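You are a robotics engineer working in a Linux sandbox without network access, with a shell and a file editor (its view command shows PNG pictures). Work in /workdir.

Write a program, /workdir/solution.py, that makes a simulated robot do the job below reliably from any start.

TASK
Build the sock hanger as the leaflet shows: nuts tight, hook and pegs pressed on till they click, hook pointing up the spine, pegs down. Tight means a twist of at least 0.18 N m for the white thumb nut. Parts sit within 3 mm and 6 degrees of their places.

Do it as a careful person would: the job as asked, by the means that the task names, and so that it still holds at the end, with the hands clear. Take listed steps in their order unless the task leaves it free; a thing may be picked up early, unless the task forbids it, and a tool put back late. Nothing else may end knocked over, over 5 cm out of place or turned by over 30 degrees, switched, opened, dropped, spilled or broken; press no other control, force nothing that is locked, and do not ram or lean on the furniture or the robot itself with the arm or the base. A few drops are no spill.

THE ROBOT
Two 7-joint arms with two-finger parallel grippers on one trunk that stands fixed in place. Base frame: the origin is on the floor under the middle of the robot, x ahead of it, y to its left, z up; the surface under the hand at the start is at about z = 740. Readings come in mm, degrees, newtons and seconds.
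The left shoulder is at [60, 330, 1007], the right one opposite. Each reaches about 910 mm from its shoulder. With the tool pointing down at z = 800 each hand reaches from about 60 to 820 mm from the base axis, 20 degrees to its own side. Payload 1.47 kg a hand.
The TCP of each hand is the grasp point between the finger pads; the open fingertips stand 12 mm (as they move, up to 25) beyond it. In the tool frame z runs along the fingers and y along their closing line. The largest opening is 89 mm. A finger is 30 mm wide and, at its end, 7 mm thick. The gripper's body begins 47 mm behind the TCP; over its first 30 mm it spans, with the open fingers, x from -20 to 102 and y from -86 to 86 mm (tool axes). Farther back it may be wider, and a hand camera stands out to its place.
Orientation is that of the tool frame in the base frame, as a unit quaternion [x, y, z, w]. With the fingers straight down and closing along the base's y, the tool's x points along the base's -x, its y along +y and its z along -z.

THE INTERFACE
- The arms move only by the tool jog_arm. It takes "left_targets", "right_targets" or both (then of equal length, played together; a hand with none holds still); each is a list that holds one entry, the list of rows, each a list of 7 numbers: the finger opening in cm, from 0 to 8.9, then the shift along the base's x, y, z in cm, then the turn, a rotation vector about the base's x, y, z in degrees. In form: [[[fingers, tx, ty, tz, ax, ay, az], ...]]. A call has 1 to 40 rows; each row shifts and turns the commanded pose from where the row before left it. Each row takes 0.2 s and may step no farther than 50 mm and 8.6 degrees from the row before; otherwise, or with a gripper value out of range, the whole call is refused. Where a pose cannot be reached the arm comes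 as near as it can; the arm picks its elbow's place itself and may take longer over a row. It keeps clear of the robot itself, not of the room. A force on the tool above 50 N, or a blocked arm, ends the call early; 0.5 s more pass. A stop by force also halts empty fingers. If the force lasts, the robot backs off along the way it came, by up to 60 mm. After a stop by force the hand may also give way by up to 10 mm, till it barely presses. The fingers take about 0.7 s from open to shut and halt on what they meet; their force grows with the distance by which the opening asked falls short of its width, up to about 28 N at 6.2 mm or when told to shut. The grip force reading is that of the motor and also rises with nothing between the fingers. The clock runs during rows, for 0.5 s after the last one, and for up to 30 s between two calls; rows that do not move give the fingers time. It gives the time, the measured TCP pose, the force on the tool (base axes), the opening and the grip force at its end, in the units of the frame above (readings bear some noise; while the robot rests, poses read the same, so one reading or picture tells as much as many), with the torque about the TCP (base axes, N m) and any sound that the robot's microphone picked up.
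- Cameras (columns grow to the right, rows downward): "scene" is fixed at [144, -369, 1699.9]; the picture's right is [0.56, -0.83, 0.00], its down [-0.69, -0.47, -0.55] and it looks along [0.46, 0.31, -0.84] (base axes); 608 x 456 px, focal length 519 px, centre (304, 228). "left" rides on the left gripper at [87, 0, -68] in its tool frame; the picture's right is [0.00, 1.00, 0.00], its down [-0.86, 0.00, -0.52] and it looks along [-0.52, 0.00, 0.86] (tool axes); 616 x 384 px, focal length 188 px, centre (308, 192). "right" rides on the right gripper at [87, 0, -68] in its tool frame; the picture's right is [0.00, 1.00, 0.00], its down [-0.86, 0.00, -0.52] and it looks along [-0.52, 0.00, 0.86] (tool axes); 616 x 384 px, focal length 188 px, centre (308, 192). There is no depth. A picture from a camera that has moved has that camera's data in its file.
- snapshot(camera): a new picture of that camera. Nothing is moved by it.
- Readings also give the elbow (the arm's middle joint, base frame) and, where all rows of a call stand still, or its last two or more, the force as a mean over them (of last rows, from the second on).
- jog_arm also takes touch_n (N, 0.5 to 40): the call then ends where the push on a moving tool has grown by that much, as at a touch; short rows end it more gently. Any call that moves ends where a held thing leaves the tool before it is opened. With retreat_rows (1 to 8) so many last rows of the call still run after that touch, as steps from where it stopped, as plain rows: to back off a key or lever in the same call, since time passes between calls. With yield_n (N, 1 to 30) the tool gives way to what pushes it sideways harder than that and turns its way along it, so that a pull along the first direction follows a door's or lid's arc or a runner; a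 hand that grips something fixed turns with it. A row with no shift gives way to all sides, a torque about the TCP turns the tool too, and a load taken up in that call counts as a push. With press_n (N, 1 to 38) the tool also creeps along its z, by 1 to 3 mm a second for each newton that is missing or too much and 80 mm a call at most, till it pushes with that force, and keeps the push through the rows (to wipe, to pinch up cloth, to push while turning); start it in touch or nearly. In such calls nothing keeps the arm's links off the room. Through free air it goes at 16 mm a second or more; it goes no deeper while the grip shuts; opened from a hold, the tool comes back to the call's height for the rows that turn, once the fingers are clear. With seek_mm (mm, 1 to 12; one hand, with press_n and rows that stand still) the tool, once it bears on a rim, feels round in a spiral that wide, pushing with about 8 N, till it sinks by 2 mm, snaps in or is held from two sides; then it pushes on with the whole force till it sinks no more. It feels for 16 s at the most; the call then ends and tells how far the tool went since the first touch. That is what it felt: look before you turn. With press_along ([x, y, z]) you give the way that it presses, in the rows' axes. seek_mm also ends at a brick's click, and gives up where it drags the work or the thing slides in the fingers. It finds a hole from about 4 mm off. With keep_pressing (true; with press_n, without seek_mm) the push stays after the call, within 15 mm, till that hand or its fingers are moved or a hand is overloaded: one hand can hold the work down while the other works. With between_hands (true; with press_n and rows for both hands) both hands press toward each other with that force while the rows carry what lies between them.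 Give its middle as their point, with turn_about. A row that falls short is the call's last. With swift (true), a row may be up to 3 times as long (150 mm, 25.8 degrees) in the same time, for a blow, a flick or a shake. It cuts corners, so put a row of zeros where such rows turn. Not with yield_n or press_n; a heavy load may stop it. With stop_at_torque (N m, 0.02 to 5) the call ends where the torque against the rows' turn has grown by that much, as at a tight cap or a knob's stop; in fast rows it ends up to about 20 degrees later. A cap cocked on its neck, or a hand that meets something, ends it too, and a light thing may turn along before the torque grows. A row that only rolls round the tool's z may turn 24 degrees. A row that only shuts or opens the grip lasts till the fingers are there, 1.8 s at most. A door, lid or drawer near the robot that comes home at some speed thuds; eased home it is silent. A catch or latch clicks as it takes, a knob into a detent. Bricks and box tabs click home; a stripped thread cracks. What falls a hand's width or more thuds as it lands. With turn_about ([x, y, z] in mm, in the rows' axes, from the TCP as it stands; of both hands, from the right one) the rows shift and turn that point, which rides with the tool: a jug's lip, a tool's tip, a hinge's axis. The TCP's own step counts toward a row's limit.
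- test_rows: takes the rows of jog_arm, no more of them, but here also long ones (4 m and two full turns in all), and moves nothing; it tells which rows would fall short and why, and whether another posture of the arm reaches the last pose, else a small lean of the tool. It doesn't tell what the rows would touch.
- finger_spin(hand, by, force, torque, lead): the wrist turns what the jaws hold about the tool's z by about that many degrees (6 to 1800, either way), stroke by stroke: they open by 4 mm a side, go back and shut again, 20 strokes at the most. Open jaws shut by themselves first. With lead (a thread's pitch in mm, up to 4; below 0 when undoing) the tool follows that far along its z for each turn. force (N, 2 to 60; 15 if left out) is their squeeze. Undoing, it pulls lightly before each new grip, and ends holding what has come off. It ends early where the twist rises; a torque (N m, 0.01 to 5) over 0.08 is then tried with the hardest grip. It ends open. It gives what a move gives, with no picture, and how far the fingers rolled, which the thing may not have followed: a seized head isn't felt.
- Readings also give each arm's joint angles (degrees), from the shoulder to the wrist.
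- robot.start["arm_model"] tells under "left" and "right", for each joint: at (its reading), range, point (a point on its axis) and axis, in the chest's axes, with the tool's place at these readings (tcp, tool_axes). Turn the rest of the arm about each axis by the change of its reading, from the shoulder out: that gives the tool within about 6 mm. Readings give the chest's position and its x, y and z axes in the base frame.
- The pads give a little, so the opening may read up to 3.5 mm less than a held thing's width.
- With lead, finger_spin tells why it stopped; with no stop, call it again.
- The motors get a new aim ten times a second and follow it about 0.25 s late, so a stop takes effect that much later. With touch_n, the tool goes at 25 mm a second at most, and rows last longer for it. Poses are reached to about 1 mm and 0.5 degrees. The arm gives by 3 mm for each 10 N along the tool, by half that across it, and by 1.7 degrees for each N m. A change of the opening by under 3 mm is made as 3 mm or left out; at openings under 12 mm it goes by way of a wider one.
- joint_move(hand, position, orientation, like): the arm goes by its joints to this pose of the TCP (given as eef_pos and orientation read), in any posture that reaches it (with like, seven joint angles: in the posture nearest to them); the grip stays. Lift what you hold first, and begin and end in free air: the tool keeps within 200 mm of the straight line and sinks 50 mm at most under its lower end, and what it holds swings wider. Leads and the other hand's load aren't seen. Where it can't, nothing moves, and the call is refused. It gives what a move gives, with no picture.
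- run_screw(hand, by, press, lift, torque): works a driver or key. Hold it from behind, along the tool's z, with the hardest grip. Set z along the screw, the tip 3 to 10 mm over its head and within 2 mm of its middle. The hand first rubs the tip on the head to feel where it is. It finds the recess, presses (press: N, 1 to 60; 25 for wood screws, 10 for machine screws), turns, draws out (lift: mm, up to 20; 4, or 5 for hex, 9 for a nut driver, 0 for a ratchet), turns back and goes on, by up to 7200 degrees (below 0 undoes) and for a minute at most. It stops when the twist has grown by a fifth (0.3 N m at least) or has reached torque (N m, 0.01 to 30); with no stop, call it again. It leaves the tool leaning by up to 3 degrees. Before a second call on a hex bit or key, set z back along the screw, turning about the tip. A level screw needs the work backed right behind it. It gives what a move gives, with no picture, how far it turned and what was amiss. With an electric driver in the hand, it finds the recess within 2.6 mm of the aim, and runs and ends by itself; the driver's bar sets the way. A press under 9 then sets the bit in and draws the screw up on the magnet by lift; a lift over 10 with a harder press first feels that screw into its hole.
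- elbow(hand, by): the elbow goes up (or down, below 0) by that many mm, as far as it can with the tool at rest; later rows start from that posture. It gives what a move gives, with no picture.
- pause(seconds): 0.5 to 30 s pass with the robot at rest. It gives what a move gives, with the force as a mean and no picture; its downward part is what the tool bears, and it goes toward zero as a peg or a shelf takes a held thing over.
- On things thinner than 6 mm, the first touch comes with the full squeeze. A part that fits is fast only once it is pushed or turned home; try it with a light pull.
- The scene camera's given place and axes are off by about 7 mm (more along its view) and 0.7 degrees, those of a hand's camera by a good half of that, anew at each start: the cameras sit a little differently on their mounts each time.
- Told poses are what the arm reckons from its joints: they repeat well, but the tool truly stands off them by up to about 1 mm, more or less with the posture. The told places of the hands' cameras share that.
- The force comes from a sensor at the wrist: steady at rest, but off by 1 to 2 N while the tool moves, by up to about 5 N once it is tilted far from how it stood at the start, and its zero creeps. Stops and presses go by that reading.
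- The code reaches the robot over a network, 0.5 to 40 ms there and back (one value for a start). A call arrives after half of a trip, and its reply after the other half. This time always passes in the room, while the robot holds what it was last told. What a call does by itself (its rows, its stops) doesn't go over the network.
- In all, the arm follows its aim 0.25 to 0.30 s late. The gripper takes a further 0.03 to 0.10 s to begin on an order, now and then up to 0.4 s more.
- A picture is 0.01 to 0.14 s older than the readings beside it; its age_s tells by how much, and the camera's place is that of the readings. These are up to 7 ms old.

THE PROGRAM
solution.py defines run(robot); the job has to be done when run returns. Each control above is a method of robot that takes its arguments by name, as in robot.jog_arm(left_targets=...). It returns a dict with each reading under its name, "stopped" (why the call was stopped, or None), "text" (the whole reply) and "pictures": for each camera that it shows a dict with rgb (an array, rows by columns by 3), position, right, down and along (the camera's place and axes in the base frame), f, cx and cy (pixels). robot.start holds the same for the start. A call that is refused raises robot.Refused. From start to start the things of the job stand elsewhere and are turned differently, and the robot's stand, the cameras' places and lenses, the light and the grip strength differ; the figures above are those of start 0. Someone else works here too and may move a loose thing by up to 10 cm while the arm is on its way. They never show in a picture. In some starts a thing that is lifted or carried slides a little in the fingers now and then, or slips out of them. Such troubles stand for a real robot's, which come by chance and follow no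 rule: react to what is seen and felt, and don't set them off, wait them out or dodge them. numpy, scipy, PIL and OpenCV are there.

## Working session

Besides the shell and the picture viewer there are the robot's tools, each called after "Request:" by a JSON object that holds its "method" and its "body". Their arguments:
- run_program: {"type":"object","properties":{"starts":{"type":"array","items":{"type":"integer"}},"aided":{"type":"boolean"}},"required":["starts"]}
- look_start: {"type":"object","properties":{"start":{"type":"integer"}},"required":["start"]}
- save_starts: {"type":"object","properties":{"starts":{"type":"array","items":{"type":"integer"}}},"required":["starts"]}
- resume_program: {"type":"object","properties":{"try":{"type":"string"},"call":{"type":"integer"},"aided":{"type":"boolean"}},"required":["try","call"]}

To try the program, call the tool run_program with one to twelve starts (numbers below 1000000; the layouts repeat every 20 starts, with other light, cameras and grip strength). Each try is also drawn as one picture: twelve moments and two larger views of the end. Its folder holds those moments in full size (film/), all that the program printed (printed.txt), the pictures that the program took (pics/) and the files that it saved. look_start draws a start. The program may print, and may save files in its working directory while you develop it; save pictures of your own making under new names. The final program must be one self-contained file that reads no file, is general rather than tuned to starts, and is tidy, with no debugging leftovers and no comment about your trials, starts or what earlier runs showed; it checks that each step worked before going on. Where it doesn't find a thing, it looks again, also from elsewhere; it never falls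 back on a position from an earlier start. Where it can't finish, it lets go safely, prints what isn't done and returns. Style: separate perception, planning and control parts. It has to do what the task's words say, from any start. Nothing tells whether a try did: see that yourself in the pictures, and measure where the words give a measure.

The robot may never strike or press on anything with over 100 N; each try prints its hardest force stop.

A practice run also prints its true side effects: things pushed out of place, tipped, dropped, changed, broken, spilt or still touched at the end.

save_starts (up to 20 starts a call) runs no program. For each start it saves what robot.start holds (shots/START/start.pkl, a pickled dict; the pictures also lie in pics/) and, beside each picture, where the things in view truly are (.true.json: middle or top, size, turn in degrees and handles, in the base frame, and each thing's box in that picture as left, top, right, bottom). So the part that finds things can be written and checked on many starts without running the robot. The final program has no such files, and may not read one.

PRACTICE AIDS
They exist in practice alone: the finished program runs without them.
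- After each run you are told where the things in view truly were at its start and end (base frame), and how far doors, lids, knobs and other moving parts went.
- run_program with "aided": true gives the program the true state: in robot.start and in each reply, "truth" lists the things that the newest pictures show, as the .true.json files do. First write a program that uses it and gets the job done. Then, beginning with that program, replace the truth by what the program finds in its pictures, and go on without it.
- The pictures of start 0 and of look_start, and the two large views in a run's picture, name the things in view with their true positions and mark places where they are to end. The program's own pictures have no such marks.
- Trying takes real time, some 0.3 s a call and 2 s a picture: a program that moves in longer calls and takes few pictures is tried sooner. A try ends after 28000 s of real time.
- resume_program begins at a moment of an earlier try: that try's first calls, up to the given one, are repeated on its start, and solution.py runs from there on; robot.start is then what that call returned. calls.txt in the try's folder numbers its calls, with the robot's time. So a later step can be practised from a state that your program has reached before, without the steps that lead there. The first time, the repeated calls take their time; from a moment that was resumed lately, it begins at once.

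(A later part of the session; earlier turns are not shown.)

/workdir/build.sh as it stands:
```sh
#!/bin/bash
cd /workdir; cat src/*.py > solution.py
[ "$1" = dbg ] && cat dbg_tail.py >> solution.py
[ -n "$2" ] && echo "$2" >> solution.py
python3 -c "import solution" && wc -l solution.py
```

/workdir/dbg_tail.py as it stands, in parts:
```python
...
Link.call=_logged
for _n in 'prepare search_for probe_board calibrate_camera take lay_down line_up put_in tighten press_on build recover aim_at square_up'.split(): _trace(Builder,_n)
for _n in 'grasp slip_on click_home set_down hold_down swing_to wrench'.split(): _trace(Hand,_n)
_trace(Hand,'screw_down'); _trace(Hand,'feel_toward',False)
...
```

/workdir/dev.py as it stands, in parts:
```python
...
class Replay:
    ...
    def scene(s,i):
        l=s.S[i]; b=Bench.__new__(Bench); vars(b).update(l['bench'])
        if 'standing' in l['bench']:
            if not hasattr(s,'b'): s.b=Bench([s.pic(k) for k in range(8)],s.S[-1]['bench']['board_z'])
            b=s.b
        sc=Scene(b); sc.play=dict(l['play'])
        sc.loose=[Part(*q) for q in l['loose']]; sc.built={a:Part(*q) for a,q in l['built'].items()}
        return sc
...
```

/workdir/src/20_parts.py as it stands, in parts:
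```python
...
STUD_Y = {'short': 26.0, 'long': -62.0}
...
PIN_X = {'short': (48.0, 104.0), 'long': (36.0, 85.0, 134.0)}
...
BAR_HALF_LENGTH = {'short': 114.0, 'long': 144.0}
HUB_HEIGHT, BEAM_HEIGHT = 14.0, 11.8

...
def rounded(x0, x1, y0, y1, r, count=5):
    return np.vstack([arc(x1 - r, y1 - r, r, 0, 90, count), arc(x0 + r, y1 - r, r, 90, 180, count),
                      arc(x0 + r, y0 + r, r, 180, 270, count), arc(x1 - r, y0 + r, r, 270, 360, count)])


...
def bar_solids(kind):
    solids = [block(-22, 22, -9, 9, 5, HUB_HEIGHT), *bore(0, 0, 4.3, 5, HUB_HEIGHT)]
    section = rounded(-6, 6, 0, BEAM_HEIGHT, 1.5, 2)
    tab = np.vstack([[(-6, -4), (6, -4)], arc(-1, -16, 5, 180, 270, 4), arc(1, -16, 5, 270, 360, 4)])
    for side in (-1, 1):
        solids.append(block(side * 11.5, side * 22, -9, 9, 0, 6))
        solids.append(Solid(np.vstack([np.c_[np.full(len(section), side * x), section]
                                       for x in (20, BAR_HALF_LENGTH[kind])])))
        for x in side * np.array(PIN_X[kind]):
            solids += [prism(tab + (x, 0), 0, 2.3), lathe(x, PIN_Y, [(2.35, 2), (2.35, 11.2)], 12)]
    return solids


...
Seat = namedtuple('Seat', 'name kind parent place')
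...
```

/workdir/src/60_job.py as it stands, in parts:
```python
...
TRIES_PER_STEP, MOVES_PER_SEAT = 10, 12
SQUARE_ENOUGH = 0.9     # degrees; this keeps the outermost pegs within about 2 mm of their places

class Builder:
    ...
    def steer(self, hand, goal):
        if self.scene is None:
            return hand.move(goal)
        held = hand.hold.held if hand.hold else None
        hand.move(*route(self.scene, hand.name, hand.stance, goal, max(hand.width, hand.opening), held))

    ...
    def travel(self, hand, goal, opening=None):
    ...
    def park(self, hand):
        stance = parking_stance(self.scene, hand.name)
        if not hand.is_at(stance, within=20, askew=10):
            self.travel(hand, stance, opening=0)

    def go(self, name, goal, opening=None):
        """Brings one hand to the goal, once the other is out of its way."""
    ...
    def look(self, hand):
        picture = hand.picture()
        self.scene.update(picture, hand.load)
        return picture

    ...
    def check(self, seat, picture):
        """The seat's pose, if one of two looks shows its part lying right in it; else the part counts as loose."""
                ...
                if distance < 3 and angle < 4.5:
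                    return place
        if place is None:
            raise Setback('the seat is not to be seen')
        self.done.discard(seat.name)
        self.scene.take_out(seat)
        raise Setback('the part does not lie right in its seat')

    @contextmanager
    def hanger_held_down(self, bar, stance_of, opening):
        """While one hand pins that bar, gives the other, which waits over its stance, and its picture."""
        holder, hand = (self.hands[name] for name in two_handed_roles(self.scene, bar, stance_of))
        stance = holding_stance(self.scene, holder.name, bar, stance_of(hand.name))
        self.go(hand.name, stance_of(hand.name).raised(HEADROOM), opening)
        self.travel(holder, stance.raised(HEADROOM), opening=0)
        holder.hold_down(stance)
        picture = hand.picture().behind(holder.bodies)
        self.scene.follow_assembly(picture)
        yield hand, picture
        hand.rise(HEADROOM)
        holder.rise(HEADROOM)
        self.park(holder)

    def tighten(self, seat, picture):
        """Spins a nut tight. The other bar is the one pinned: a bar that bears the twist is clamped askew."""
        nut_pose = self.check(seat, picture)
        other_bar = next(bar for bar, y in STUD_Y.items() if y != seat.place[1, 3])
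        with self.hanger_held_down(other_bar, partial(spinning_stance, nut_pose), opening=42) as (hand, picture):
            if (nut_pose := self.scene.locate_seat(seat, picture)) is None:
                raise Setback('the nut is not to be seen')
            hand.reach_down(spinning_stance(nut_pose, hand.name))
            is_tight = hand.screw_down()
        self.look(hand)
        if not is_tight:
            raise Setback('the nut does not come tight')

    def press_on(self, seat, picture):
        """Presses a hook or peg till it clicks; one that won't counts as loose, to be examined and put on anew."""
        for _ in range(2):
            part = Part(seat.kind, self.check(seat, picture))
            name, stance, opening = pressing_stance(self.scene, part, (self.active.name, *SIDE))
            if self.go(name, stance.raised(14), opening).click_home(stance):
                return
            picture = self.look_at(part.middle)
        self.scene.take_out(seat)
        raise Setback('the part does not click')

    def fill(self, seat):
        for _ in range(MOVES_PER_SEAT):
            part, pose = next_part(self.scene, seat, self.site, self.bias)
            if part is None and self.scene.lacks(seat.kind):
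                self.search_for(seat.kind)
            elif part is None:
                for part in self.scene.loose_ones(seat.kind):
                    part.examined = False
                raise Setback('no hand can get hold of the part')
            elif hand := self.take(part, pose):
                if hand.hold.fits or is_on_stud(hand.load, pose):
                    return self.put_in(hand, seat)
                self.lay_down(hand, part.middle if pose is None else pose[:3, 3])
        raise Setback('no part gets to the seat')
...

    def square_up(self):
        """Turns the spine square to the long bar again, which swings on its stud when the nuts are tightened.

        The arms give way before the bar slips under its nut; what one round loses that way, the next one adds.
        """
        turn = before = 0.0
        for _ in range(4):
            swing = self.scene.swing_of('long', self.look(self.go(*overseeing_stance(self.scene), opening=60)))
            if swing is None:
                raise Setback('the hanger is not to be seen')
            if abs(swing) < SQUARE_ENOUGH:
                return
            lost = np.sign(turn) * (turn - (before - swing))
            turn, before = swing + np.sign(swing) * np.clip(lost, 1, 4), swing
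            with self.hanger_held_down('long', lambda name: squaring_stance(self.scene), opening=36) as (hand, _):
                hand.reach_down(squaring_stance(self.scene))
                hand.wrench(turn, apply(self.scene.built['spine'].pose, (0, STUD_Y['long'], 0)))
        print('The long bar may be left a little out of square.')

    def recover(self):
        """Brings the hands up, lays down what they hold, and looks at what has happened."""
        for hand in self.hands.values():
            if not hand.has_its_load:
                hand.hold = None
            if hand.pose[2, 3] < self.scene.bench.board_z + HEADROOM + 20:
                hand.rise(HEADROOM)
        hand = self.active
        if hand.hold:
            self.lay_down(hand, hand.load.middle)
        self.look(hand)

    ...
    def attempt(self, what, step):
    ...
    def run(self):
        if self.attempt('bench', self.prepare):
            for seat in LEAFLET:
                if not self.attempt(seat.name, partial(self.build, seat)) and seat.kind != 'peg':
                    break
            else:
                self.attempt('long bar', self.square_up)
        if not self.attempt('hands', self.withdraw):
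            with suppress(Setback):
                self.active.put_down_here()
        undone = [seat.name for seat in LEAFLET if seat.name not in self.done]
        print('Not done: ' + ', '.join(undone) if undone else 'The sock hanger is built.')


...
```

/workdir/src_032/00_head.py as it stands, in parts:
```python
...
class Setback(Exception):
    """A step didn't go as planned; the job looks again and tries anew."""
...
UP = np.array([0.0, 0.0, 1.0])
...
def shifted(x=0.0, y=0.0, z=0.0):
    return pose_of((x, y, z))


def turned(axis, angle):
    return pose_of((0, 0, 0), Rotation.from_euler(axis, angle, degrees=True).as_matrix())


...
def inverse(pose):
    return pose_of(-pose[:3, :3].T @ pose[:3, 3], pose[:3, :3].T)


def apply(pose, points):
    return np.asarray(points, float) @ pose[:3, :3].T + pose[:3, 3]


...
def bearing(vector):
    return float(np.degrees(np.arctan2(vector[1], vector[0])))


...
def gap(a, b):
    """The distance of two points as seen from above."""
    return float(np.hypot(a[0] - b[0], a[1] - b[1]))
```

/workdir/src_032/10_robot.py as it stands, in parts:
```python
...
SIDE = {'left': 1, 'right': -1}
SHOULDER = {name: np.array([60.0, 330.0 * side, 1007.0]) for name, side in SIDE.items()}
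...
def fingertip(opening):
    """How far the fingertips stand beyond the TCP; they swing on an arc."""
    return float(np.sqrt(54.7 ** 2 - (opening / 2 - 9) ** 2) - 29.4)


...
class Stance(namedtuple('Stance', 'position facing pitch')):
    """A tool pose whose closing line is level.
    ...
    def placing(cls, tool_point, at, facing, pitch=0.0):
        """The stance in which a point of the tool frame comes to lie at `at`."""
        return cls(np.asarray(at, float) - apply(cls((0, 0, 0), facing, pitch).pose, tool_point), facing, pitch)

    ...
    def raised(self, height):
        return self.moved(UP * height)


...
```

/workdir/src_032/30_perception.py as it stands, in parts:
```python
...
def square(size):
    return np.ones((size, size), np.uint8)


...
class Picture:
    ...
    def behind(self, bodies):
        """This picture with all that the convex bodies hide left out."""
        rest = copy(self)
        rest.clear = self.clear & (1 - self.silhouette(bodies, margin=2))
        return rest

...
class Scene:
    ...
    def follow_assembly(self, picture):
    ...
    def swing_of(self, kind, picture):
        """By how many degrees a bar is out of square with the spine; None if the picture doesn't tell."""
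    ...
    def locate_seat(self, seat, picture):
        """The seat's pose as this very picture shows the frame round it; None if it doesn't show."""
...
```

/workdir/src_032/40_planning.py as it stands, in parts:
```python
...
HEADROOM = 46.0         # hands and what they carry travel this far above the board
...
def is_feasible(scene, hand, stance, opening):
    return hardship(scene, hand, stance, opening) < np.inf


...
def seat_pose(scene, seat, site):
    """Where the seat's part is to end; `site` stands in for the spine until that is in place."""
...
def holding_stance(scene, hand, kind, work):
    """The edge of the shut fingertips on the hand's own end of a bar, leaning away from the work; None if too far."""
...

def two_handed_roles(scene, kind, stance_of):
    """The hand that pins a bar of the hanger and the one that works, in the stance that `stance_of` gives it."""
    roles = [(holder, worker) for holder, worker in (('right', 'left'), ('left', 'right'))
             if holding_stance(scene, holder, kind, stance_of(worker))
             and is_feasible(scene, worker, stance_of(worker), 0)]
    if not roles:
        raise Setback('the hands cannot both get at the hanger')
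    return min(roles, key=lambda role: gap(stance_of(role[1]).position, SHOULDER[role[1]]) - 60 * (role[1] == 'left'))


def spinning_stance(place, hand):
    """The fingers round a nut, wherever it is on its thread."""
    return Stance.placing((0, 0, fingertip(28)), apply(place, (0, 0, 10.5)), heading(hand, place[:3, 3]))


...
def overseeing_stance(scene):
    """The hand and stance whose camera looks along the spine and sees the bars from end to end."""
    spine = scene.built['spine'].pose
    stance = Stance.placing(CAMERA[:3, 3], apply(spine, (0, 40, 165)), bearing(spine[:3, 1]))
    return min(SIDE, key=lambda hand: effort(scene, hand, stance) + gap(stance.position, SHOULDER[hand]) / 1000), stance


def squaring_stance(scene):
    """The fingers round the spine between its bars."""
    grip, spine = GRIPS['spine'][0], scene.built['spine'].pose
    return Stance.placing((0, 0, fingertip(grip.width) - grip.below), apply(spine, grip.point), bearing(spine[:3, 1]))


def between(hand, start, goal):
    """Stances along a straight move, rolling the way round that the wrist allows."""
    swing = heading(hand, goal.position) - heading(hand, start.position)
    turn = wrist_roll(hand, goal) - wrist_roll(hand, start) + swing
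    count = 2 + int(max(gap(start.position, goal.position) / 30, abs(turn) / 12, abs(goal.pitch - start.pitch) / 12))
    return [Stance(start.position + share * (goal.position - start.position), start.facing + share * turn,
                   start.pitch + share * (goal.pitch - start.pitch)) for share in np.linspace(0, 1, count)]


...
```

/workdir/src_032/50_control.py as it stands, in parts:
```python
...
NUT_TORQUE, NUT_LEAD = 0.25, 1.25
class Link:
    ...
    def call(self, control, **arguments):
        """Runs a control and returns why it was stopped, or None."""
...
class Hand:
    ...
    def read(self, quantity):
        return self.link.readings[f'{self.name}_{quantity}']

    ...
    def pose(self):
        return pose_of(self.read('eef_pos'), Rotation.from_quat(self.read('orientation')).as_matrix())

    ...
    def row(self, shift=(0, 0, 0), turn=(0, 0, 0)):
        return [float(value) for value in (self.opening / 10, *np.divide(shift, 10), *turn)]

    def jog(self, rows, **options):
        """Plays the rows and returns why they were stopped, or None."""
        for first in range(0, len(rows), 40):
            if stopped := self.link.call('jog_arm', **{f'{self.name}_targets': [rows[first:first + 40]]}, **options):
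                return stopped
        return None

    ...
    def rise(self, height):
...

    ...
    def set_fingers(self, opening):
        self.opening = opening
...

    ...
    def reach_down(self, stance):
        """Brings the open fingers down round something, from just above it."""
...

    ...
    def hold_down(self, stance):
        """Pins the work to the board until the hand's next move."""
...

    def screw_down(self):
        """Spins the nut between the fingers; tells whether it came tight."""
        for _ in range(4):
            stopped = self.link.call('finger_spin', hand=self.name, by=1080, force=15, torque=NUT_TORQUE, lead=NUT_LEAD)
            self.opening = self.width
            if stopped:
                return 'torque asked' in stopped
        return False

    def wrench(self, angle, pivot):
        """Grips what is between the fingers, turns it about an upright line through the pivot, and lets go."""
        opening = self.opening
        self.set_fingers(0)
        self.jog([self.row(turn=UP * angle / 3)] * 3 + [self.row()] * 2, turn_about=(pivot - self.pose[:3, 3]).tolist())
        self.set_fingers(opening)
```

```bash
cd /workdir; sed -n 440,705p src/30_perception.py
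```

```text
    def room_for_arm(self, stance):
        """About how far the forearm's bulge stays from the walls; the elbow swings the way the wrist leans."""
        wrist = apply(stance.pose, [(0, 0, -WRIST_BEHIND), (0, 0, -1.6 * WRIST_BEHIND)])
        return min(outside(planes, wrist).min() for planes in self.walls) - FOREARM_BULGE

    def open_view(self, picture):
        """The pixels that show the table or what lies on it; a bar may stick out over its edge."""
        rows, columns = picture.clear.shape
        ends = picture.ground(np.dstack(np.meshgrid(np.arange(1.5, columns, 4), np.arange(1.5, rows, 4))), self.board_z)
        is_open = outside(self.table, ends) < 8
        for planes, share in product(self.leaflets, np.linspace(0.2, 1, 17)):
            is_open &= outside(planes, picture.eye + share * (ends - picture.eye)) > 2
        is_open = cv2.resize(is_open.astype(np.uint8), (columns, rows), interpolation=cv2.INTER_NEAREST)
        blobs = cv2.connectedComponents(picture.classes['teal'])[1]
        is_bar = np.bincount(blobs.ravel(), is_open.ravel() - 0.5) > 0
        return (is_open | cv2.dilate(picture.classes['teal'] & is_bar[blobs], square(15))) & picture.clear

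    def laid(self, kind, attitude, eye, spot):
        """The part in that attitude on the ground, with its middle on the ray from `eye` through `spot`."""
        shape = SHAPES[kind]
        z = self.ground_z(spot) - apply(attitude, shape.hull - shape.middle)[:, 2].min()
        middle = eye + (spot - eye) * (z - eye[2]) / (spot[2] - eye[2])
        return Part(kind, shifted(*middle) @ attitude @ shifted(*-shape.middle))

    def bears_level(self, part):
        """Whether the part lies wholly on the table, or with its weight well on the board."""
        return (outside(self.board, apply(part.pose, part.shape.weight_at)) < -10
                or outside(self.board, part.cloud).min() > 8)

    def ways_to_lie(self, part):
        """The part as it is and, if it is near the board's edge, leaning on that edge."""
        beyond = part.cloud @ self.board[:, :3].T + self.board[:, 3]
        if beyond.max() < 5 or beyond.max(1).min() > 8:
            return [part]
        edge = self.board[beyond.max(0).argmax()]
        lying = shifted(z=self.board_z - part.hull[:, 2].min()) @ part.pose
        hinge = np.r_[(part.middle - edge[:3] * (edge[:3] @ part.middle + edge[3]))[:2], self.board_z]
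        tipping = np.cross(UP, edge[:3]) * np.arcsin(BOARD_THICKNESS / max(beyond.max(), 20))
        return [part, part.at(nudged(shifted(*hinge), np.r_[0, 0, 0, tipping]) @ shifted(*-hinge) @ lying)]


class Scene:
    """What lies where: the loose parts and those that are built in, kept up to date by every picture."""

    def __init__(self, bench):
        self.bench, self.loose, self.built = bench, [], {}
        self.play = {}      # by how much each bar is swung about its stud

    @property
    def parts(self):
        return self.loose + list(self.built.values())

    @property
    def frame(self):
        return [part for part in self.built.values() if part.kind == 'spine' or part.kind in PIN_X]

    def loose_ones(self, kind):
        return [part for part in self.loose if part.kind == kind]

    def lacks(self, kind):
        return sum(seat.kind == kind for seat in LEAFLET) > sum(part.kind == kind for part in self.parts)

    def build_in(self, seat, pose):
        self.built[seat.name] = Part(seat.kind, pose)
        self._place_assembly(self.built['spine'].pose)

    def take_out(self, seat):
        self.loose.append(self.built.pop(seat.name))

    def update(self, picture, held=None):
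        view = picture.behind(held.bodies if held else [])
        whole = view.clear
        view.clear = whole & self.bench.open_view(picture)
        self.follow_assembly(view)
        apart = {colour: self._without_built(view, colour) for colour in COLOURS}
        self.loose = [part for part in self.loose if self._still_there(part, apart[part.shape.colour])]
        if not held:
            self._find_new_parts(view, whole)

    def _place_assembly(self, spine_pose):
        for seat in LEAFLET:
            if seat.name in self.built:
                base = self.built[seat.parent].pose @ seat.place if seat.parent else spine_pose
                self.built[seat.name].pose = base @ turned('z', self.play.get(seat.name, 0))

    def _without_built(self, picture, colour):
        alike = [part for part in self.built.values() if part.shape.colour == colour]
        return picture.behind([body for part in alike for body in part.bodies])

    def _bare_frame(self, picture):
        return picture.behind([body for part in self.built.values() if part not in self.frame for body in part.bodies])

    def _frame_in(self, picture, within, swings):
        """Copies of the frame's parts, at most that far shifted and swung, as the picture shows them; else None."""
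        trials, spine = [], self.built['spine'].pose
        for swing in swings:
            trial = [part.at(spine @ turned('z', swing) @ inverse(spine) @ part.pose) for part in self.frame]
            trials.append((slide_onto_colour(trial, picture, within) if within else 1, trial))
        trials = [trial for _, trial in sorted(trials, key=lambda entry: -entry[0])[:4]]
        for trial in trials:
            fit(trial, [picture], LYING)
        best = max(trials, key=lambda trial: agreement(trial, [picture]))
        cover = min(picture.cover(part) for part in best[1:] or best)
        return best if agreement(best, [picture]) > (0.7 * SURE if cover > 0.85 else SURE) and cover > 0.5 else None

    def follow_assembly(self, picture):
        frame = self.frame
        if not frame or picture.blur(frame[0].middle) > 3 or np.mean([picture.shows(part) for part in frame]) < 0.4:
            return
        bare = self._bare_frame(picture)
        found = [self._frame_in(bare, 0, [0]), self._frame_in(bare, 20, range(-8, 9, 2))]
        found = [trial for trial in found if trial] or [self._frame_in(picture, 150, range(-60, 61, 3))]
        if found[0] is None:
            return
        spine, *bars = max(found, key=lambda trial: agreement(trial, [bare]))
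        is_sharp = picture.blur(spine.middle) < 1.8
        for bar in bars:
            if is_sharp and bare.shows(bar) > 0.5:
                fit([bar], [bare], LYING, NARROW_SEARCH)
                self.play[f'{bar.kind} bar'] = np.clip(yaw_of(inverse(spine.pose) @ bar.pose), -3, 3)
        if is_sharp or np.abs(spine.hull - frame[0].hull).max() > 5:
            self._place_assembly(level(*spine.pose[:2, 3], self.bench.board_z, yaw_of(spine.pose)))

    def swing_of(self, kind, picture):
        """By how many degrees a bar is out of square with the spine; None if the picture doesn't tell."""
        bare, frame = self._bare_frame(picture), [copy(part) for part in self.frame]
        fit(frame, [bare], LYING)
        spine, bar = frame[0], next(part for part in frame if part.kind == kind)
        between_bars = bare.behind([body for part in frame[1:] for body in part.bodies])
        for part, view in ((spine, between_bars), (bar, bare)):
            fit([part], [view], LYING, NARROW_SEARCH)
            if agreement([part], [view]) < 0.6 * SURE:
                return None
        return yaw_of(inverse(spine.pose) @ bar.pose)

    def locate_seat(self, seat, picture):
        """The seat's pose as this very picture shows the frame round it; None if it doesn't show."""
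        parent, own = self.built[seat.parent], self.built.get(seat.name)
        believed = parent.pose @ seat.place
        carriers = [copy(part) for part in (self.frame if parent.kind == 'spine' else [parent]) if part is not own]
        view = self._bare_frame(picture).behind(own.bodies if own else []).around(believed[:3, 3], 100)
        fit(carriers, [view], ANCHORED)
        pose = carriers[0].pose @ seat.place
        return level(*pose[:2, 3], believed[2, 3], yaw_of(pose)) if agreement(carriers, [view]) > 0.75 * SURE else None

    @staticmethod
    def misfit(kind, place, picture):
        """How far, in mm and degrees, a part is off its place; without end if it doesn't show there."""
        ways = [shifted(z=z) for z in (0, 4, 8)] if kind == 'nut' else [turned('z', swing) for swing in (0, 7, -7)]
        guesses = [Part(kind, place @ way) for way in ways]
        for guess in guesses:
            fit([guess], [picture], ON_STUD if kind == 'nut' else ANCHORED)
        best = max(guesses, key=lambda guess: agreement([guess], [picture]))
        if agreement([best], [picture]) < (0.6 * SURE if picture.cover(best) > 0.4 else SURE):
            return np.inf, np.inf
        return gap(best.pose[:3, 3], place[:3, 3]), abs(yaw_of(inverse(place) @ best.pose))

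    def _still_there(self, part, view):
        blur, shown = view.blur(part.middle), view.shows(part)
        if shown < 0.6 or blur > 3.5:
            return True
        may_flip = not part.examined and blur < 0.8 * part.blur
        unmoved = copy(part)
        fit([unmoved], [view], LYING, NARROW_SEARCH)
        trial = best_fit(self._guesses(part, view) if may_flip else [copy(part)], [view], LYING)
        trial = max(trial, unmoved, key=lambda guess: merit(guess, [view]))
        has_moved = gap(trial.middle, part.middle) > 2 + 3 * blur
        if view.cover(trial) < 0.5 and agreement([trial], [view]) < SURE:
            return shown < 0.8 or view.cover(part) > 0.3
        if shown > 0.8 and (blur < part.blur or has_moved):
            part.pose, part.blur, part.examined = trial.pose, blur, part.examined and not has_moved
        return True

    def _guesses(self, part, picture, rolls=(0,), step=180):
        """The part where it is, rolled about its length and swung round in steps.

        A nut is also tried a little aside, and a bar one pin farther along, where it looks much the same.
        """
        axis, yaw, slides = 'y', yaw_of(part.pose), (0,)
        if part.kind in PIN_X:
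            axis, yaw, slides = 'x', bearing(part.pose[:3, 0]), np.ptp(PIN_X[part.kind][:2]) * np.array([0, 1, -1])
        elif part.kind == 'nut':
            step, slides = min(step, 90), (6,)
        return [self.bench.laid(part.kind, turned('z', yaw + swing) @ turned(axis, roll), picture.eye,
                                part.middle + slide * direction(yaw + swing))
                for slide, roll, swing in product(slides, rolls, range(0, 360, step))]

    def _find_new_parts(self, view, whole):
        fringe = cv2.dilate(1 - whole, square(3)) > 0
        for colour in COLOURS:
            kinds = [kind for kind in SHAPES if SHAPES[kind].colour == colour and not self._is_used_up(kind)]
            known = [body for part in self.parts if part.shape.colour == colour for body in part.bodies]
            fresh = view.classes[colour] & view.clear & (1 - view.silhouette(known, margin=3))
            fresh = cv2.morphologyEx(fresh, cv2.MORPH_CLOSE, square(3))
            count, labels, stats, middles = cv2.connectedComponentsWithStats(fresh)
            for label in range(1, count if kinds else 0):
                blur = view.blur(view.ground(middles[label], self.bench.board_z))
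                if blur > 3.5 or not 200 < stats[label, cv2.CC_STAT_AREA] * blur ** 2 < 30000:
                    continue
                blob = labels == label
                for part in explain_blob(view, blob, kinds, self.bench):
                    may_be_more = part.kind in ('short', 'nut') and (blob & fringe).any()
                    if view.shows(part) > 0.8 and not may_be_more:
                        self._admit(part, view, blur)

    def _is_used_up(self, kind):
        return all(seat.name in self.built for seat in LEAFLET if seat.kind == kind)

    def _admit(self, part, view, blur):
        if view.cover(part) < 0.5 or (part.shape.colour == 'white' and agreement([part], [view]) < 0.3):
            return
        alike = [other.cloud for other in self.parts if other.shape.colour == part.shape.colour]
        if not alike or (cKDTree(np.vstack(alike)).query(part.cloud)[0] < 5).mean() < 0.5:
            part.blur = blur
            self.loose.append(part)

    def come_to_rest(self, part):
        """How a part that is let go just over the ground is likely to lie."""
        return self.bench.laid(part.kind, part.shape.settled(part.pose), part.middle + 1000 * UP, part.middle)

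    def lies_flat(self, part, picture):
        """Whether the picture shows the part lying level and face up; if so, it is posed by it."""
        if part.kind == 'nut':      # from one place it looks much the same however it lies
            return False
        picture = self._without_built(picture, part.shape.colour)
        best = best_fit(self._guesses(part, picture, rolls=(0, 180)), [picture], LYING)
        is_flat = (max(tilt_of(best.pose), tilt_of(part.pose)) < 30 and self.bench.bears_level(best)
                   and agreement([best], [picture]) > SURE)
        if is_flat:
            part.pose, part.blur, part.examined = best.pose, picture.blur(best.middle), True
        return is_flat

    def _credit(self, guess, pictures):
        """The guess's merit, less what it floats or sinks and, away from the board's edge, what it is off balance."""
        on_level = self.bench.bears_level(guess)
        afloat = on_level * abs((guess.hull[:, 2] - self.bench.ground_z(guess.hull)).min())
        unsteady = on_level * angle_between(guess.shape.settled(guess.pose)[2, :3], guess.pose[2, :3])
        return merit(guess, pictures) - np.clip((afloat - 1) / 8, 0, 0.3) - min(unsteady / 100, 0.2)

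    def _best_attitude(self, part, pictures):
        if part.kind in ('nut', 'hook'):
            guesses = self._guesses(part, pictures[0], (0, 45, 90, 180), step=30)
        else:
            guesses = self._guesses(part, pictures[0], (0, 30, -30, 90, -90, 180))
        guesses = [way for guess in guesses for way in self.bench.ways_to_lie(guess)]
        for guess in guesses:
            slide_onto_colour([guess], pictures[0])
            slide_in_depth(guess, pictures)
            fit([guess], pictures, ANYHOW)
        guesses = sorted(guesses, key=lambda guess: -self._credit(guess, pictures))[:5]
        for guess in guesses:
            fit([guess], pictures, ANYHOW)
        return max(guesses, key=lambda guess: self._credit(guess, pictures))

    def find_attitude(self, part, pictures):
        """Poses a part that may lean, or lie on its side or back, by several pictures; False if it can't."""
        pictures = [self._without_built(picture, part.shape.colour) for picture in pictures]
        best = self._best_attitude(part, pictures)
        if gap(best.middle, part.middle) > 6:
            best = max(best, self._best_attitude(best, pictures), key=lambda guess: self._credit(guess, pictures))
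        flat = best_fit(self._guesses(best, pictures[0], rolls=(0, 180)), pictures, LYING)
        is_alike = angle_between(flat.pose[:3, 2], best.pose[:3, 2]) < 25
        if self.bench.bears_level(flat) and merit(flat, pictures) > self._credit(best, pictures) - 0.2 * is_alike:
            best = flat
        part.pose, part.blur, part.examined = best.pose, min(picture.blur(best.middle) for picture in pictures), True
        return merit(best, pictures) > 0.9
```

```bash
cd /workdir; cat > t32.py <<'EOF'
import re,glob,numpy as np,sys
for d in sorted(sum([glob.glob(f'runs/{n}_start*') for n in sys.argv[1:]],[])):
    L=open(d+'/trace.txt').read().split('\n')
    sw=[l.split('->')[1].split()[0] for l in L if 'swing_of ( long' in l]
    for i,l in enumerate(L):
        if '> tighten' in l:
            j=next(k for k in range(i,len(L)) if '< tighten' in L[k] or '! tighten' in L[k])
            B=L[i:j]
            pos=lambda s:np.array(eval(re.search(r'(\[[-\d.]+,[-\d.]+,[-\d.]+\]) F',s).group(1)))
            try:
                pin=pos([b for b in B if 'keep_pressing' in b][0]); p0=pos([b for b in B if "touch_n': 4" in b][0]); S=[pos(b) for b in B if 'finger_spin' in b]
            except IndexError: continue
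            r=(p0-pin)[:2]; dd=(S[-1]-p0)[:2]
            rot=np.degrees((r[0]*dd[1]-r[1]*dd[0])/(r@r))
            print(d[5:],l.split('of the ')[1][:5],[b for b in B if 'finger_spin' in b][0].split()[3],'drift',' '.join(str((s-p0)[:2].round(1)) for s in S),'frame rot %.2f'%rot,'| long swing',sw[-1] if '033' in d else sw[0])
EOF
python3 t32.py 032 033
```

```text
032_start44 long  left drift [ 1.3 -1.1] [1.7 0.1] [2.5 2.6] frame rot -1.51 | long swing -0.51
032_start44 short left drift [ 0.2 -1. ] [ 1.8 -1.4] [1.5 0.1] frame rot -0.44 | long swing -0.51
032_start48 long  left drift [ 1.1 -1.6] [ 0.4 -0.6] [1.9 0.7] frame rot -0.80 | long swing 0.53
032_start48 short left drift [1.8 0.3] [2.2 0. ] [2.7 0.3] frame rot -0.75 | long swing 0.53
032_start60 long  left drift [ 1.  -0.9] [ 0.8 -0.8] [2.6 1.3] frame rot -1.20 | long swing -1.70
032_start60 short left drift [1.6 1.7] [1.3 1.4] [0.7 1.8] frame rot 0.15 | long swing -1.70
032_start61 long  left drift [-0.1  0.5] [0.  1.4] [1.4 5.7] frame rot -1.93 | long swing 0.02
032_start61 short left drift [-0.2 -0.2] [ 1.7 -0.3] [ 1.  -0.5] frame rot -0.39 | long swing 0.02
032_start62 long  left drift [ 0.1 -0.3] [-0.2  0. ] [0.9 1.7] frame rot -0.74 | long swing -0.18
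032_start62 short left drift [ 4.2 -0.2] [ 3.6 -0.1] [ 4.  -0.1] frame rot -1.23 | long swing -0.18
032_start63 long  left drift [-0.6 -1.2] [-0.2 -2. ] [0.3 0.7] frame rot -0.29 | long swing -1.16
032_start63 short left drift [1.7 1.2] [3.6 1.1] [4.1 0.7] frame rot -1.10 | long swing -1.16
032_start65 long  left drift [2.4 0. ] [2.6 1.3] [4.  3.2] frame rot -2.16 | long swing -0.03
032_start65 short left drift [3.3 0.5] [3.3 1.5] [3.8 1. ] frame rot -0.97 | long swing -0.03
032_start67 long  left drift [0.8 0.3] [0.5 3. ] [1.6 4.9] frame rot -1.85 | long swing -0.98
032_start67 short left drift [1.6 1.3] [2.2 1.6] [3.4 1.8] frame rot -0.68 | long swing -0.98
032_start69 long  left drift [1.1 0.7] [2.3 0.8] [3.7 3.4] frame rot -2.07 | long swing 0.76
032_start69 short left drift [ 3.2 -0.4] [ 3.6 -1. ] [3.6 0.2] frame rot -1.06 | long swing 0.76
032_start71 long  left drift [0.3 0.4] [0.1 2.4] [0.8 3.1] frame rot -1.09 | long swing 0.42
032_start71 short left drift [ 0.6 -0.2] [2.1 1. ] [ 0.4 -0.3] frame rot -0.18 | long swing 0.42
032_start73 long  left drift [ 0.9 -1.8] [ 1.9 -0.2] [3.7 3.1] frame rot -2.01 | long swing 0.75
032_start73 short left drift [1.5 0.1] [1.9 0.7] [2.2 1. ] frame rot -0.45 | long swing 0.75
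032_start76 long  left drift [-0.2  0.4] [ 0.7 -1.7] [2.  1.3] frame rot -1.00 | long swing -1.30
032_start76 short left drift [2.7 2.2] [5.1 1.5] [4.6 1.8] frame rot -0.96 | long swing -1.30
033_start48 short left drift [0.6 0.4] [-0.1  2.7] [-0.7 -0.1] frame rot 0.20 | long swing -0.22
033_start48 long  left drift [ 0.1 -0.7] [ 0.1 -2. ] [0.6 0.2] frame rot -0.24 | long swing -0.22
033_start60 short left drift [0.2 0.7] [0.2 0.8] [ 0.4 -1.1] frame rot -0.33 | long swing 0.61
033_start60 long  left drift [-0.2  0.7] [-0.7  0.7] [0.6 2.1] frame rot -0.75 | long swing 0.61
033_start63 short left drift [0.2 0.1] [0.1 1.3] [0.1 0. ] frame rot -0.03 | long swing -1.96
033_start63 long  left drift [-1.   0.4] [-2.8 -0.9] [-3.2 -1.2] frame rot 1.35 | long swing -1.96
033_start67 short left drift [0.6 1.4] [0.4 1.8] [-0.9 -0.8] frame rot 0.12 | long swing -0.62
033_start67 long  left drift [-0.6  1.3] [-1.3  1.1] [-0.8  0.9] frame rot 0.02 | long swing -0.62
033_start73 short left drift [-0.4 -0.3] [-0.8  2.1] [-2.7 -1.6] frame rot 0.50 | long swing -0.43
033_start73 long  left drift [ 0.7 -1. ] [ 0.2 -0.8] [2.1 1.7] frame rot -1.14 | long swing -0.43
033_start76 short left drift [-0.2 -0.2] [-0.8 -0.3] [-0.3 -1.2] frame rot -0.14 | long swing -0.11
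033_start76 long  left drift [0.8 0.3] [0.  1.1] [1.3 1.8] frame rot -0.89 | long swing -0.11
```

```bash
cd /workdir; cp -r src src_033; cat > /tmp/ed.py <<'EOF'
import re
def sub(path, old, new):
    s=open(path).read(); assert s.count(old)==1,(path,old[:50],s.count(old)); open(path,'w').write(s.replace(old,new))
def cut(path, start, end, new):
    s=open(path).read(); i=s.index(start); j=s.index(end,i) if end else len(s); open(path,'w').write(s[:i]+new+s[j:])
J='src/60_job.py'; P='src/40_planning.py'; C='src/50_control.py'
sub(J,"SQUARE_ENOUGH = 0.9     # degrees; this keeps the outermost pegs within about 2 mm of their places",
      "SQUARE_ENOUGH = 2.0     # mm, at the end of a bar")
cut(J,"    @contextmanager\n    def hanger_held_down","    def press_on",'''    @contextmanager
    def hanger_held_down(self, bar, nut_pose):
        """While one hand pins that bar, gives the other one, which waits over the nut."""
        name, holder_name, stance = two_handed_roles(self.scene, bar, nut_pose)
        hand, holder = self.go(name, spinning_stance(nut_pose, name).raised(HEADROOM)), self.hands[holder_name]
        self.travel(holder, stance.raised(HEADROOM), opening=0)
        holder.hold_down(stance)
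        yield hand
        holder.rise(HEADROOM)
        self.park(holder)

    def reach_round(self, hand, seat, stance_of, opening):
        """Brings the open fingers down round what is in the seat, as a picture from just above shows it."""
        hand.opening = opening
        self.steer(hand, stance_of(seat_pose(self.scene, seat, self.site), hand.name).raised(HEADROOM))
        picture = hand.picture().behind(next(other.bodies for other in self.hands.values() if other is not hand))
        self.scene.follow_assembly(picture)
        if (pose := self.scene.locate_seat(seat, picture)) is None:
            raise Setback('the hanger is not to be seen')
        hand.reach_down(stance_of(pose, hand.name))
        return hand

    def tighten(self, seat, picture):
        """Spins a nut tight, and does it over if its bar, which swings on the stud meanwhile, ends out of square.

        The other bar is the one pinned: a bar that bears the twist is clamped askew.
        """
        bar, other_bar = sorted(STUD_Y, key=lambda bar: STUD_Y[bar] != seat.place[1, 3])
        nut_pose, swing = self.check(seat, picture), 0.0
        for _ in range(4):
            with self.hanger_held_down(other_bar, nut_pose) as hand:
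                if swing:
                    self.reach_round(hand, seat, spinning_stance, opening=42).slacken()
                    beam = beam_seat(self.scene, bar, hand.name)
                    self.reach_round(hand, beam, partial(squaring_stance, beam, swing), opening=28).nip(BEAM_WIDTH + 1)
                is_tight = self.reach_round(hand, seat, spinning_stance, opening=42).screw_down()
            if not is_tight:
                raise Setback('the nut does not come tight')
            swing = self.scene.swing_of(bar, self.look(self.go(*overseeing_stance(self.scene), opening=60))) or 0.0
            if abs(np.radians(swing)) * BAR_HALF_LENGTH[bar] < SQUARE_ENOUGH:
                return
            nut_pose = seat_pose(self.scene, seat, self.site)
        print(f'The {bar} bar is left a little out of square.')

''')
cut(J,"    def square_up","    def recover","")
sub(J,"""                    break
            else:
                self.attempt('long bar', self.square_up)
""","""                    break
""")
cut(P,"def two_handed_roles","def spinning_stance",'''def two_handed_roles(scene, kind, nut_pose):
    """The hand that spins the nut, the one that pins a bar of that kind meanwhile, and the stance of the latter."""
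    roles = [(worker, holder, stance) for worker, holder in (('left', 'right'), ('right', 'left'))
             if (stance := holding_stance(scene, holder, kind, spinning_stance(nut_pose, worker)))
             and is_feasible(scene, worker, spinning_stance(nut_pose, worker), 0)]
    if not roles:
        raise Setback('the hands cannot both get at the hanger')
    return min(roles, key=lambda role: gap(nut_pose[:3, 3], SHOULDER[role[0]]) - 60 * (role[0] == 'left'))


''')
cut(P,"def squaring_stance","def between",'''def beam_seat(scene, kind, hand):
    """The stretch of a bar between its last two pins, on the hand's own side."""
    side = np.sign(scene.built[f'{kind} bar'].pose[1, 0]) * SIDE[hand]
    return Seat('beam', kind, f'{kind} bar', shifted(x=side * np.mean(PIN_X[kind][-2:])))


def squaring_stance(beam, swing, place, hand):
    """The fingers round that stretch of a bar, where it would lie without its swing."""
    place = place @ inverse(beam.place) @ turned('z', -swing) @ beam.place
    inward = -SIDE[hand] * np.sign(place[1, 0]) * place[:3, 0]
    return Stance.placing((0, 0, fingertip(BEAM_WIDTH)), apply(place, (0, 0, 5)), bearing(inward))


''')
cut(C,"    def screw_down",None,'''    def screw_down(self):
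        """Spins the nut between the fingers and rises; tells whether it came tight."""
        for _ in range(4):
            stopped = self.link.call('finger_spin', hand=self.name, by=1080, force=15, torque=NUT_TORQUE, lead=NUT_LEAD)
            self.opening = self.width
            if stopped:
                break
        self.rise(HEADROOM)
        return 'torque asked' in str(stopped)

    def nip(self, width, turn=0.0):
        """Closes the fingers to that width, turns them counterclockwise, opens them again and rises."""
        opening = self.opening
        self.set_fingers(width)
        self.jog([self.row(turn=UP * turn / 8)] * 8 + [self.row()])
        self.set_fingers(opening)
        self.rise(HEADROOM)
''')
sub(J,".slacken()",".nip(0, turn=SLACK)")
sub(J,"SQUARE_ENOUGH = 2.0     # mm, at the end of a bar","SQUARE_ENOUGH = 2.0     # mm, at the end of a bar\nSLACK = 60.0            # a nut that is turned back by so many degrees frees its bar")
sub('src/20_parts.py',"HUB_HEIGHT, BEAM_HEIGHT = 14.0, 11.8","HUB_HEIGHT, BEAM_HEIGHT, BEAM_WIDTH = 14.0, 11.8, 12.0")
sub('src/20_parts.py',"section = rounded(-6, 6, 0, BEAM_HEIGHT, 1.5, 2)","section = rounded(-BEAM_WIDTH / 2, BEAM_WIDTH / 2, 0, BEAM_HEIGHT, 1.5, 2)")
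sub('dbg_tail.py',"recover aim_at square_up'","recover aim_at reach_round'")
sub('dbg_tail.py',"swing_to wrench'","swing_to nip'")
EOF
python3 /tmp/ed.py; ./build.sh dbg; awk 'length>120' src/*.py; cat mkresume.py; grep -n "picture 46" runs/033_start63/trace.txt; tail -5 runs/033_start63/calls.txt
```

```text
2376 solution.py
import sys,pickle,base64,numpy as np
run,idx,last=sys.argv[1],int(sys.argv[2]),int(sys.argv[3])
S=pickle.load(open(f'runs/{run}/shots.pkl','rb')); s=S[idx]
mounts={h:next(q['mount'] for q in reversed(S[:idx+1]) if q['hand']==h) for h in ('left','right')}
model=None
st=dict(bench=s['bench'],loose=s['loose'],built=s['built'],play=s['play'],site=s['site'],mounts=mounts,hand=s['hand'])
print(f'''
import base64
_ST=pickle.loads(base64.b64decode({base64.b64encode(pickle.dumps(st))!r}))
def _resumed(self):
    bench=Bench.__new__(Bench); vars(bench).update(_ST['bench'])
    self.scene=Scene(bench); self.site=_ST['site']; self.scene.play=_ST['play']
    self.scene.loose=[Part(*q) for q in _ST['loose']]
    self.scene.built={{a:Part(*q) for a,q in _ST['built'].items()}}
    self.done=set(self.scene.built); self.active=self.hands[_ST['hand']]; self.is_upset=True
    for h,m in _ST['mounts'].items(): self.hands[h].mount=m
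    for seat in LEAFLET[:{last}]:
        if seat.name not in self.done and not self.attempt(seat.name, partial(self.build, seat)): break
    self.attempt('hands', self.withdraw)
    print(sorted(self.done))
Builder.run=_resumed
''')
402:  698.5 #197 picture 46 right
194 689.7 s joint_move
195 695.3 s jog_arm
196 698.5 s jog_arm
197 698.6 s snapshot
198 702.9 s jog_arm
```

```bash
cd /workdir; ./build.sh dbg; python3 mkresume.py 033_start63 46 5 | sed "s/self.done=set(self.scene.built);/self.done=set(self.scene.built)-{'nut of the long bar'};/" >> solution.py; python3 -c "import solution"
```

```text
2376 solution.py
```

Request:
{"method": "resume_program", "body": {"try": "033_start63", "call": 197, "aided": true}}

```text
start 63: the program ran to its end; ended at 820 s after 54 calls; force stops 0; side effects: none; picture: runs/034_start63/film.png
truly, at the start (base frame, mm): white hanger spine middle [622.0, -5.0, 763.0], turned 75.0 degrees; short teal bar middle [590.0, 442.0, 757.0], turned -147.0 degrees; long teal bar middle [565.0, 332.0, 757.0], turned 0.0 degrees; white thumb nut middle [389.0, 216.0, 749.0], turned -135.0 degrees; pink hanger peg middle [633.0, -116.0, 756.0], turned -105.0 degrees; pink hanger peg middle [451.0, -366.0, 746.0], turned -161.0 degrees; pink hanger peg middle [703.0, -151.0, 756.0], turned -166.0 degrees; pink hanger peg middle [591.0, -301.0, 756.0], turned -125.0 degrees; white thumb nut middle [512.0, 183.0, 759.0], turned 70.0 degrees; pink hanger peg middle [414.0, -122.0, 756.0], turned -10.0 degrees; pink hanger peg middle [468.0, -271.0, 756.0], turned -93.0 degrees; pink hanger peg middle [650.0, -241.0, 756.0], turned -96.0 degrees; pink hanger peg middle [421.0, -235.0, 756.0], turned 84.0 degrees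; pink hanger peg middle [514.0, -129.0, 756.0], turned -100.0 degrees; pink hanger peg middle [700.0, -377.0, 746.0], turned -110.0 degrees; white hanger hook middle [662.0, 89.0, 758.0], turned -114.0 degrees
truly, at the end (base frame, mm): white hanger spine middle [544.0, 0.0, 764.0], turned -82.0 degrees; short teal bar middle [564.0, 3.0, 757.0], turned -83.0 degrees; long teal bar middle [477.0, -8.0, 757.0], turned -83.0 degrees; white thumb nut middle [483.0, -8.0, 773.0], turned 168.0 degrees; pink hanger peg middle [633.0, -116.0, 756.0], turned -105.0 degrees; pink hanger peg middle [451.0, -366.0, 746.0], turned -161.0 degrees; pink hanger peg middle [703.0, -151.0, 756.0], turned -166.0 degrees; pink hanger peg middle [592.0, -301.0, 756.0], turned -124.0 degrees; white thumb nut middle [570.0, 4.0, 773.0], turned 33.0 degrees; pink hanger peg middle [414.0, -122.0, 756.0], turned -10.0 degrees; pink hanger peg middle [469.0, -271.0, 756.0], turned -93.0 degrees; pink hanger peg middle [651.0, -241.0, 756.0], turned -96.0 degrees; pink hanger peg middle [422.0, -235.0, 756.0], turned 84.0 degrees; pink hanger peg middle [555.0, -165.0, 756.0], turned -90.0 degrees; pink hanger peg middle [700.0, -377.0, 746.0], turned -110.0 degrees; white hanger hook middle [663.0, 89.0, 758.0], turned -114.0 degrees
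['long bar', 'nut of the long bar', 'nut of the short bar', 'short bar', 'spine']
t 820.2 cpu 12
```

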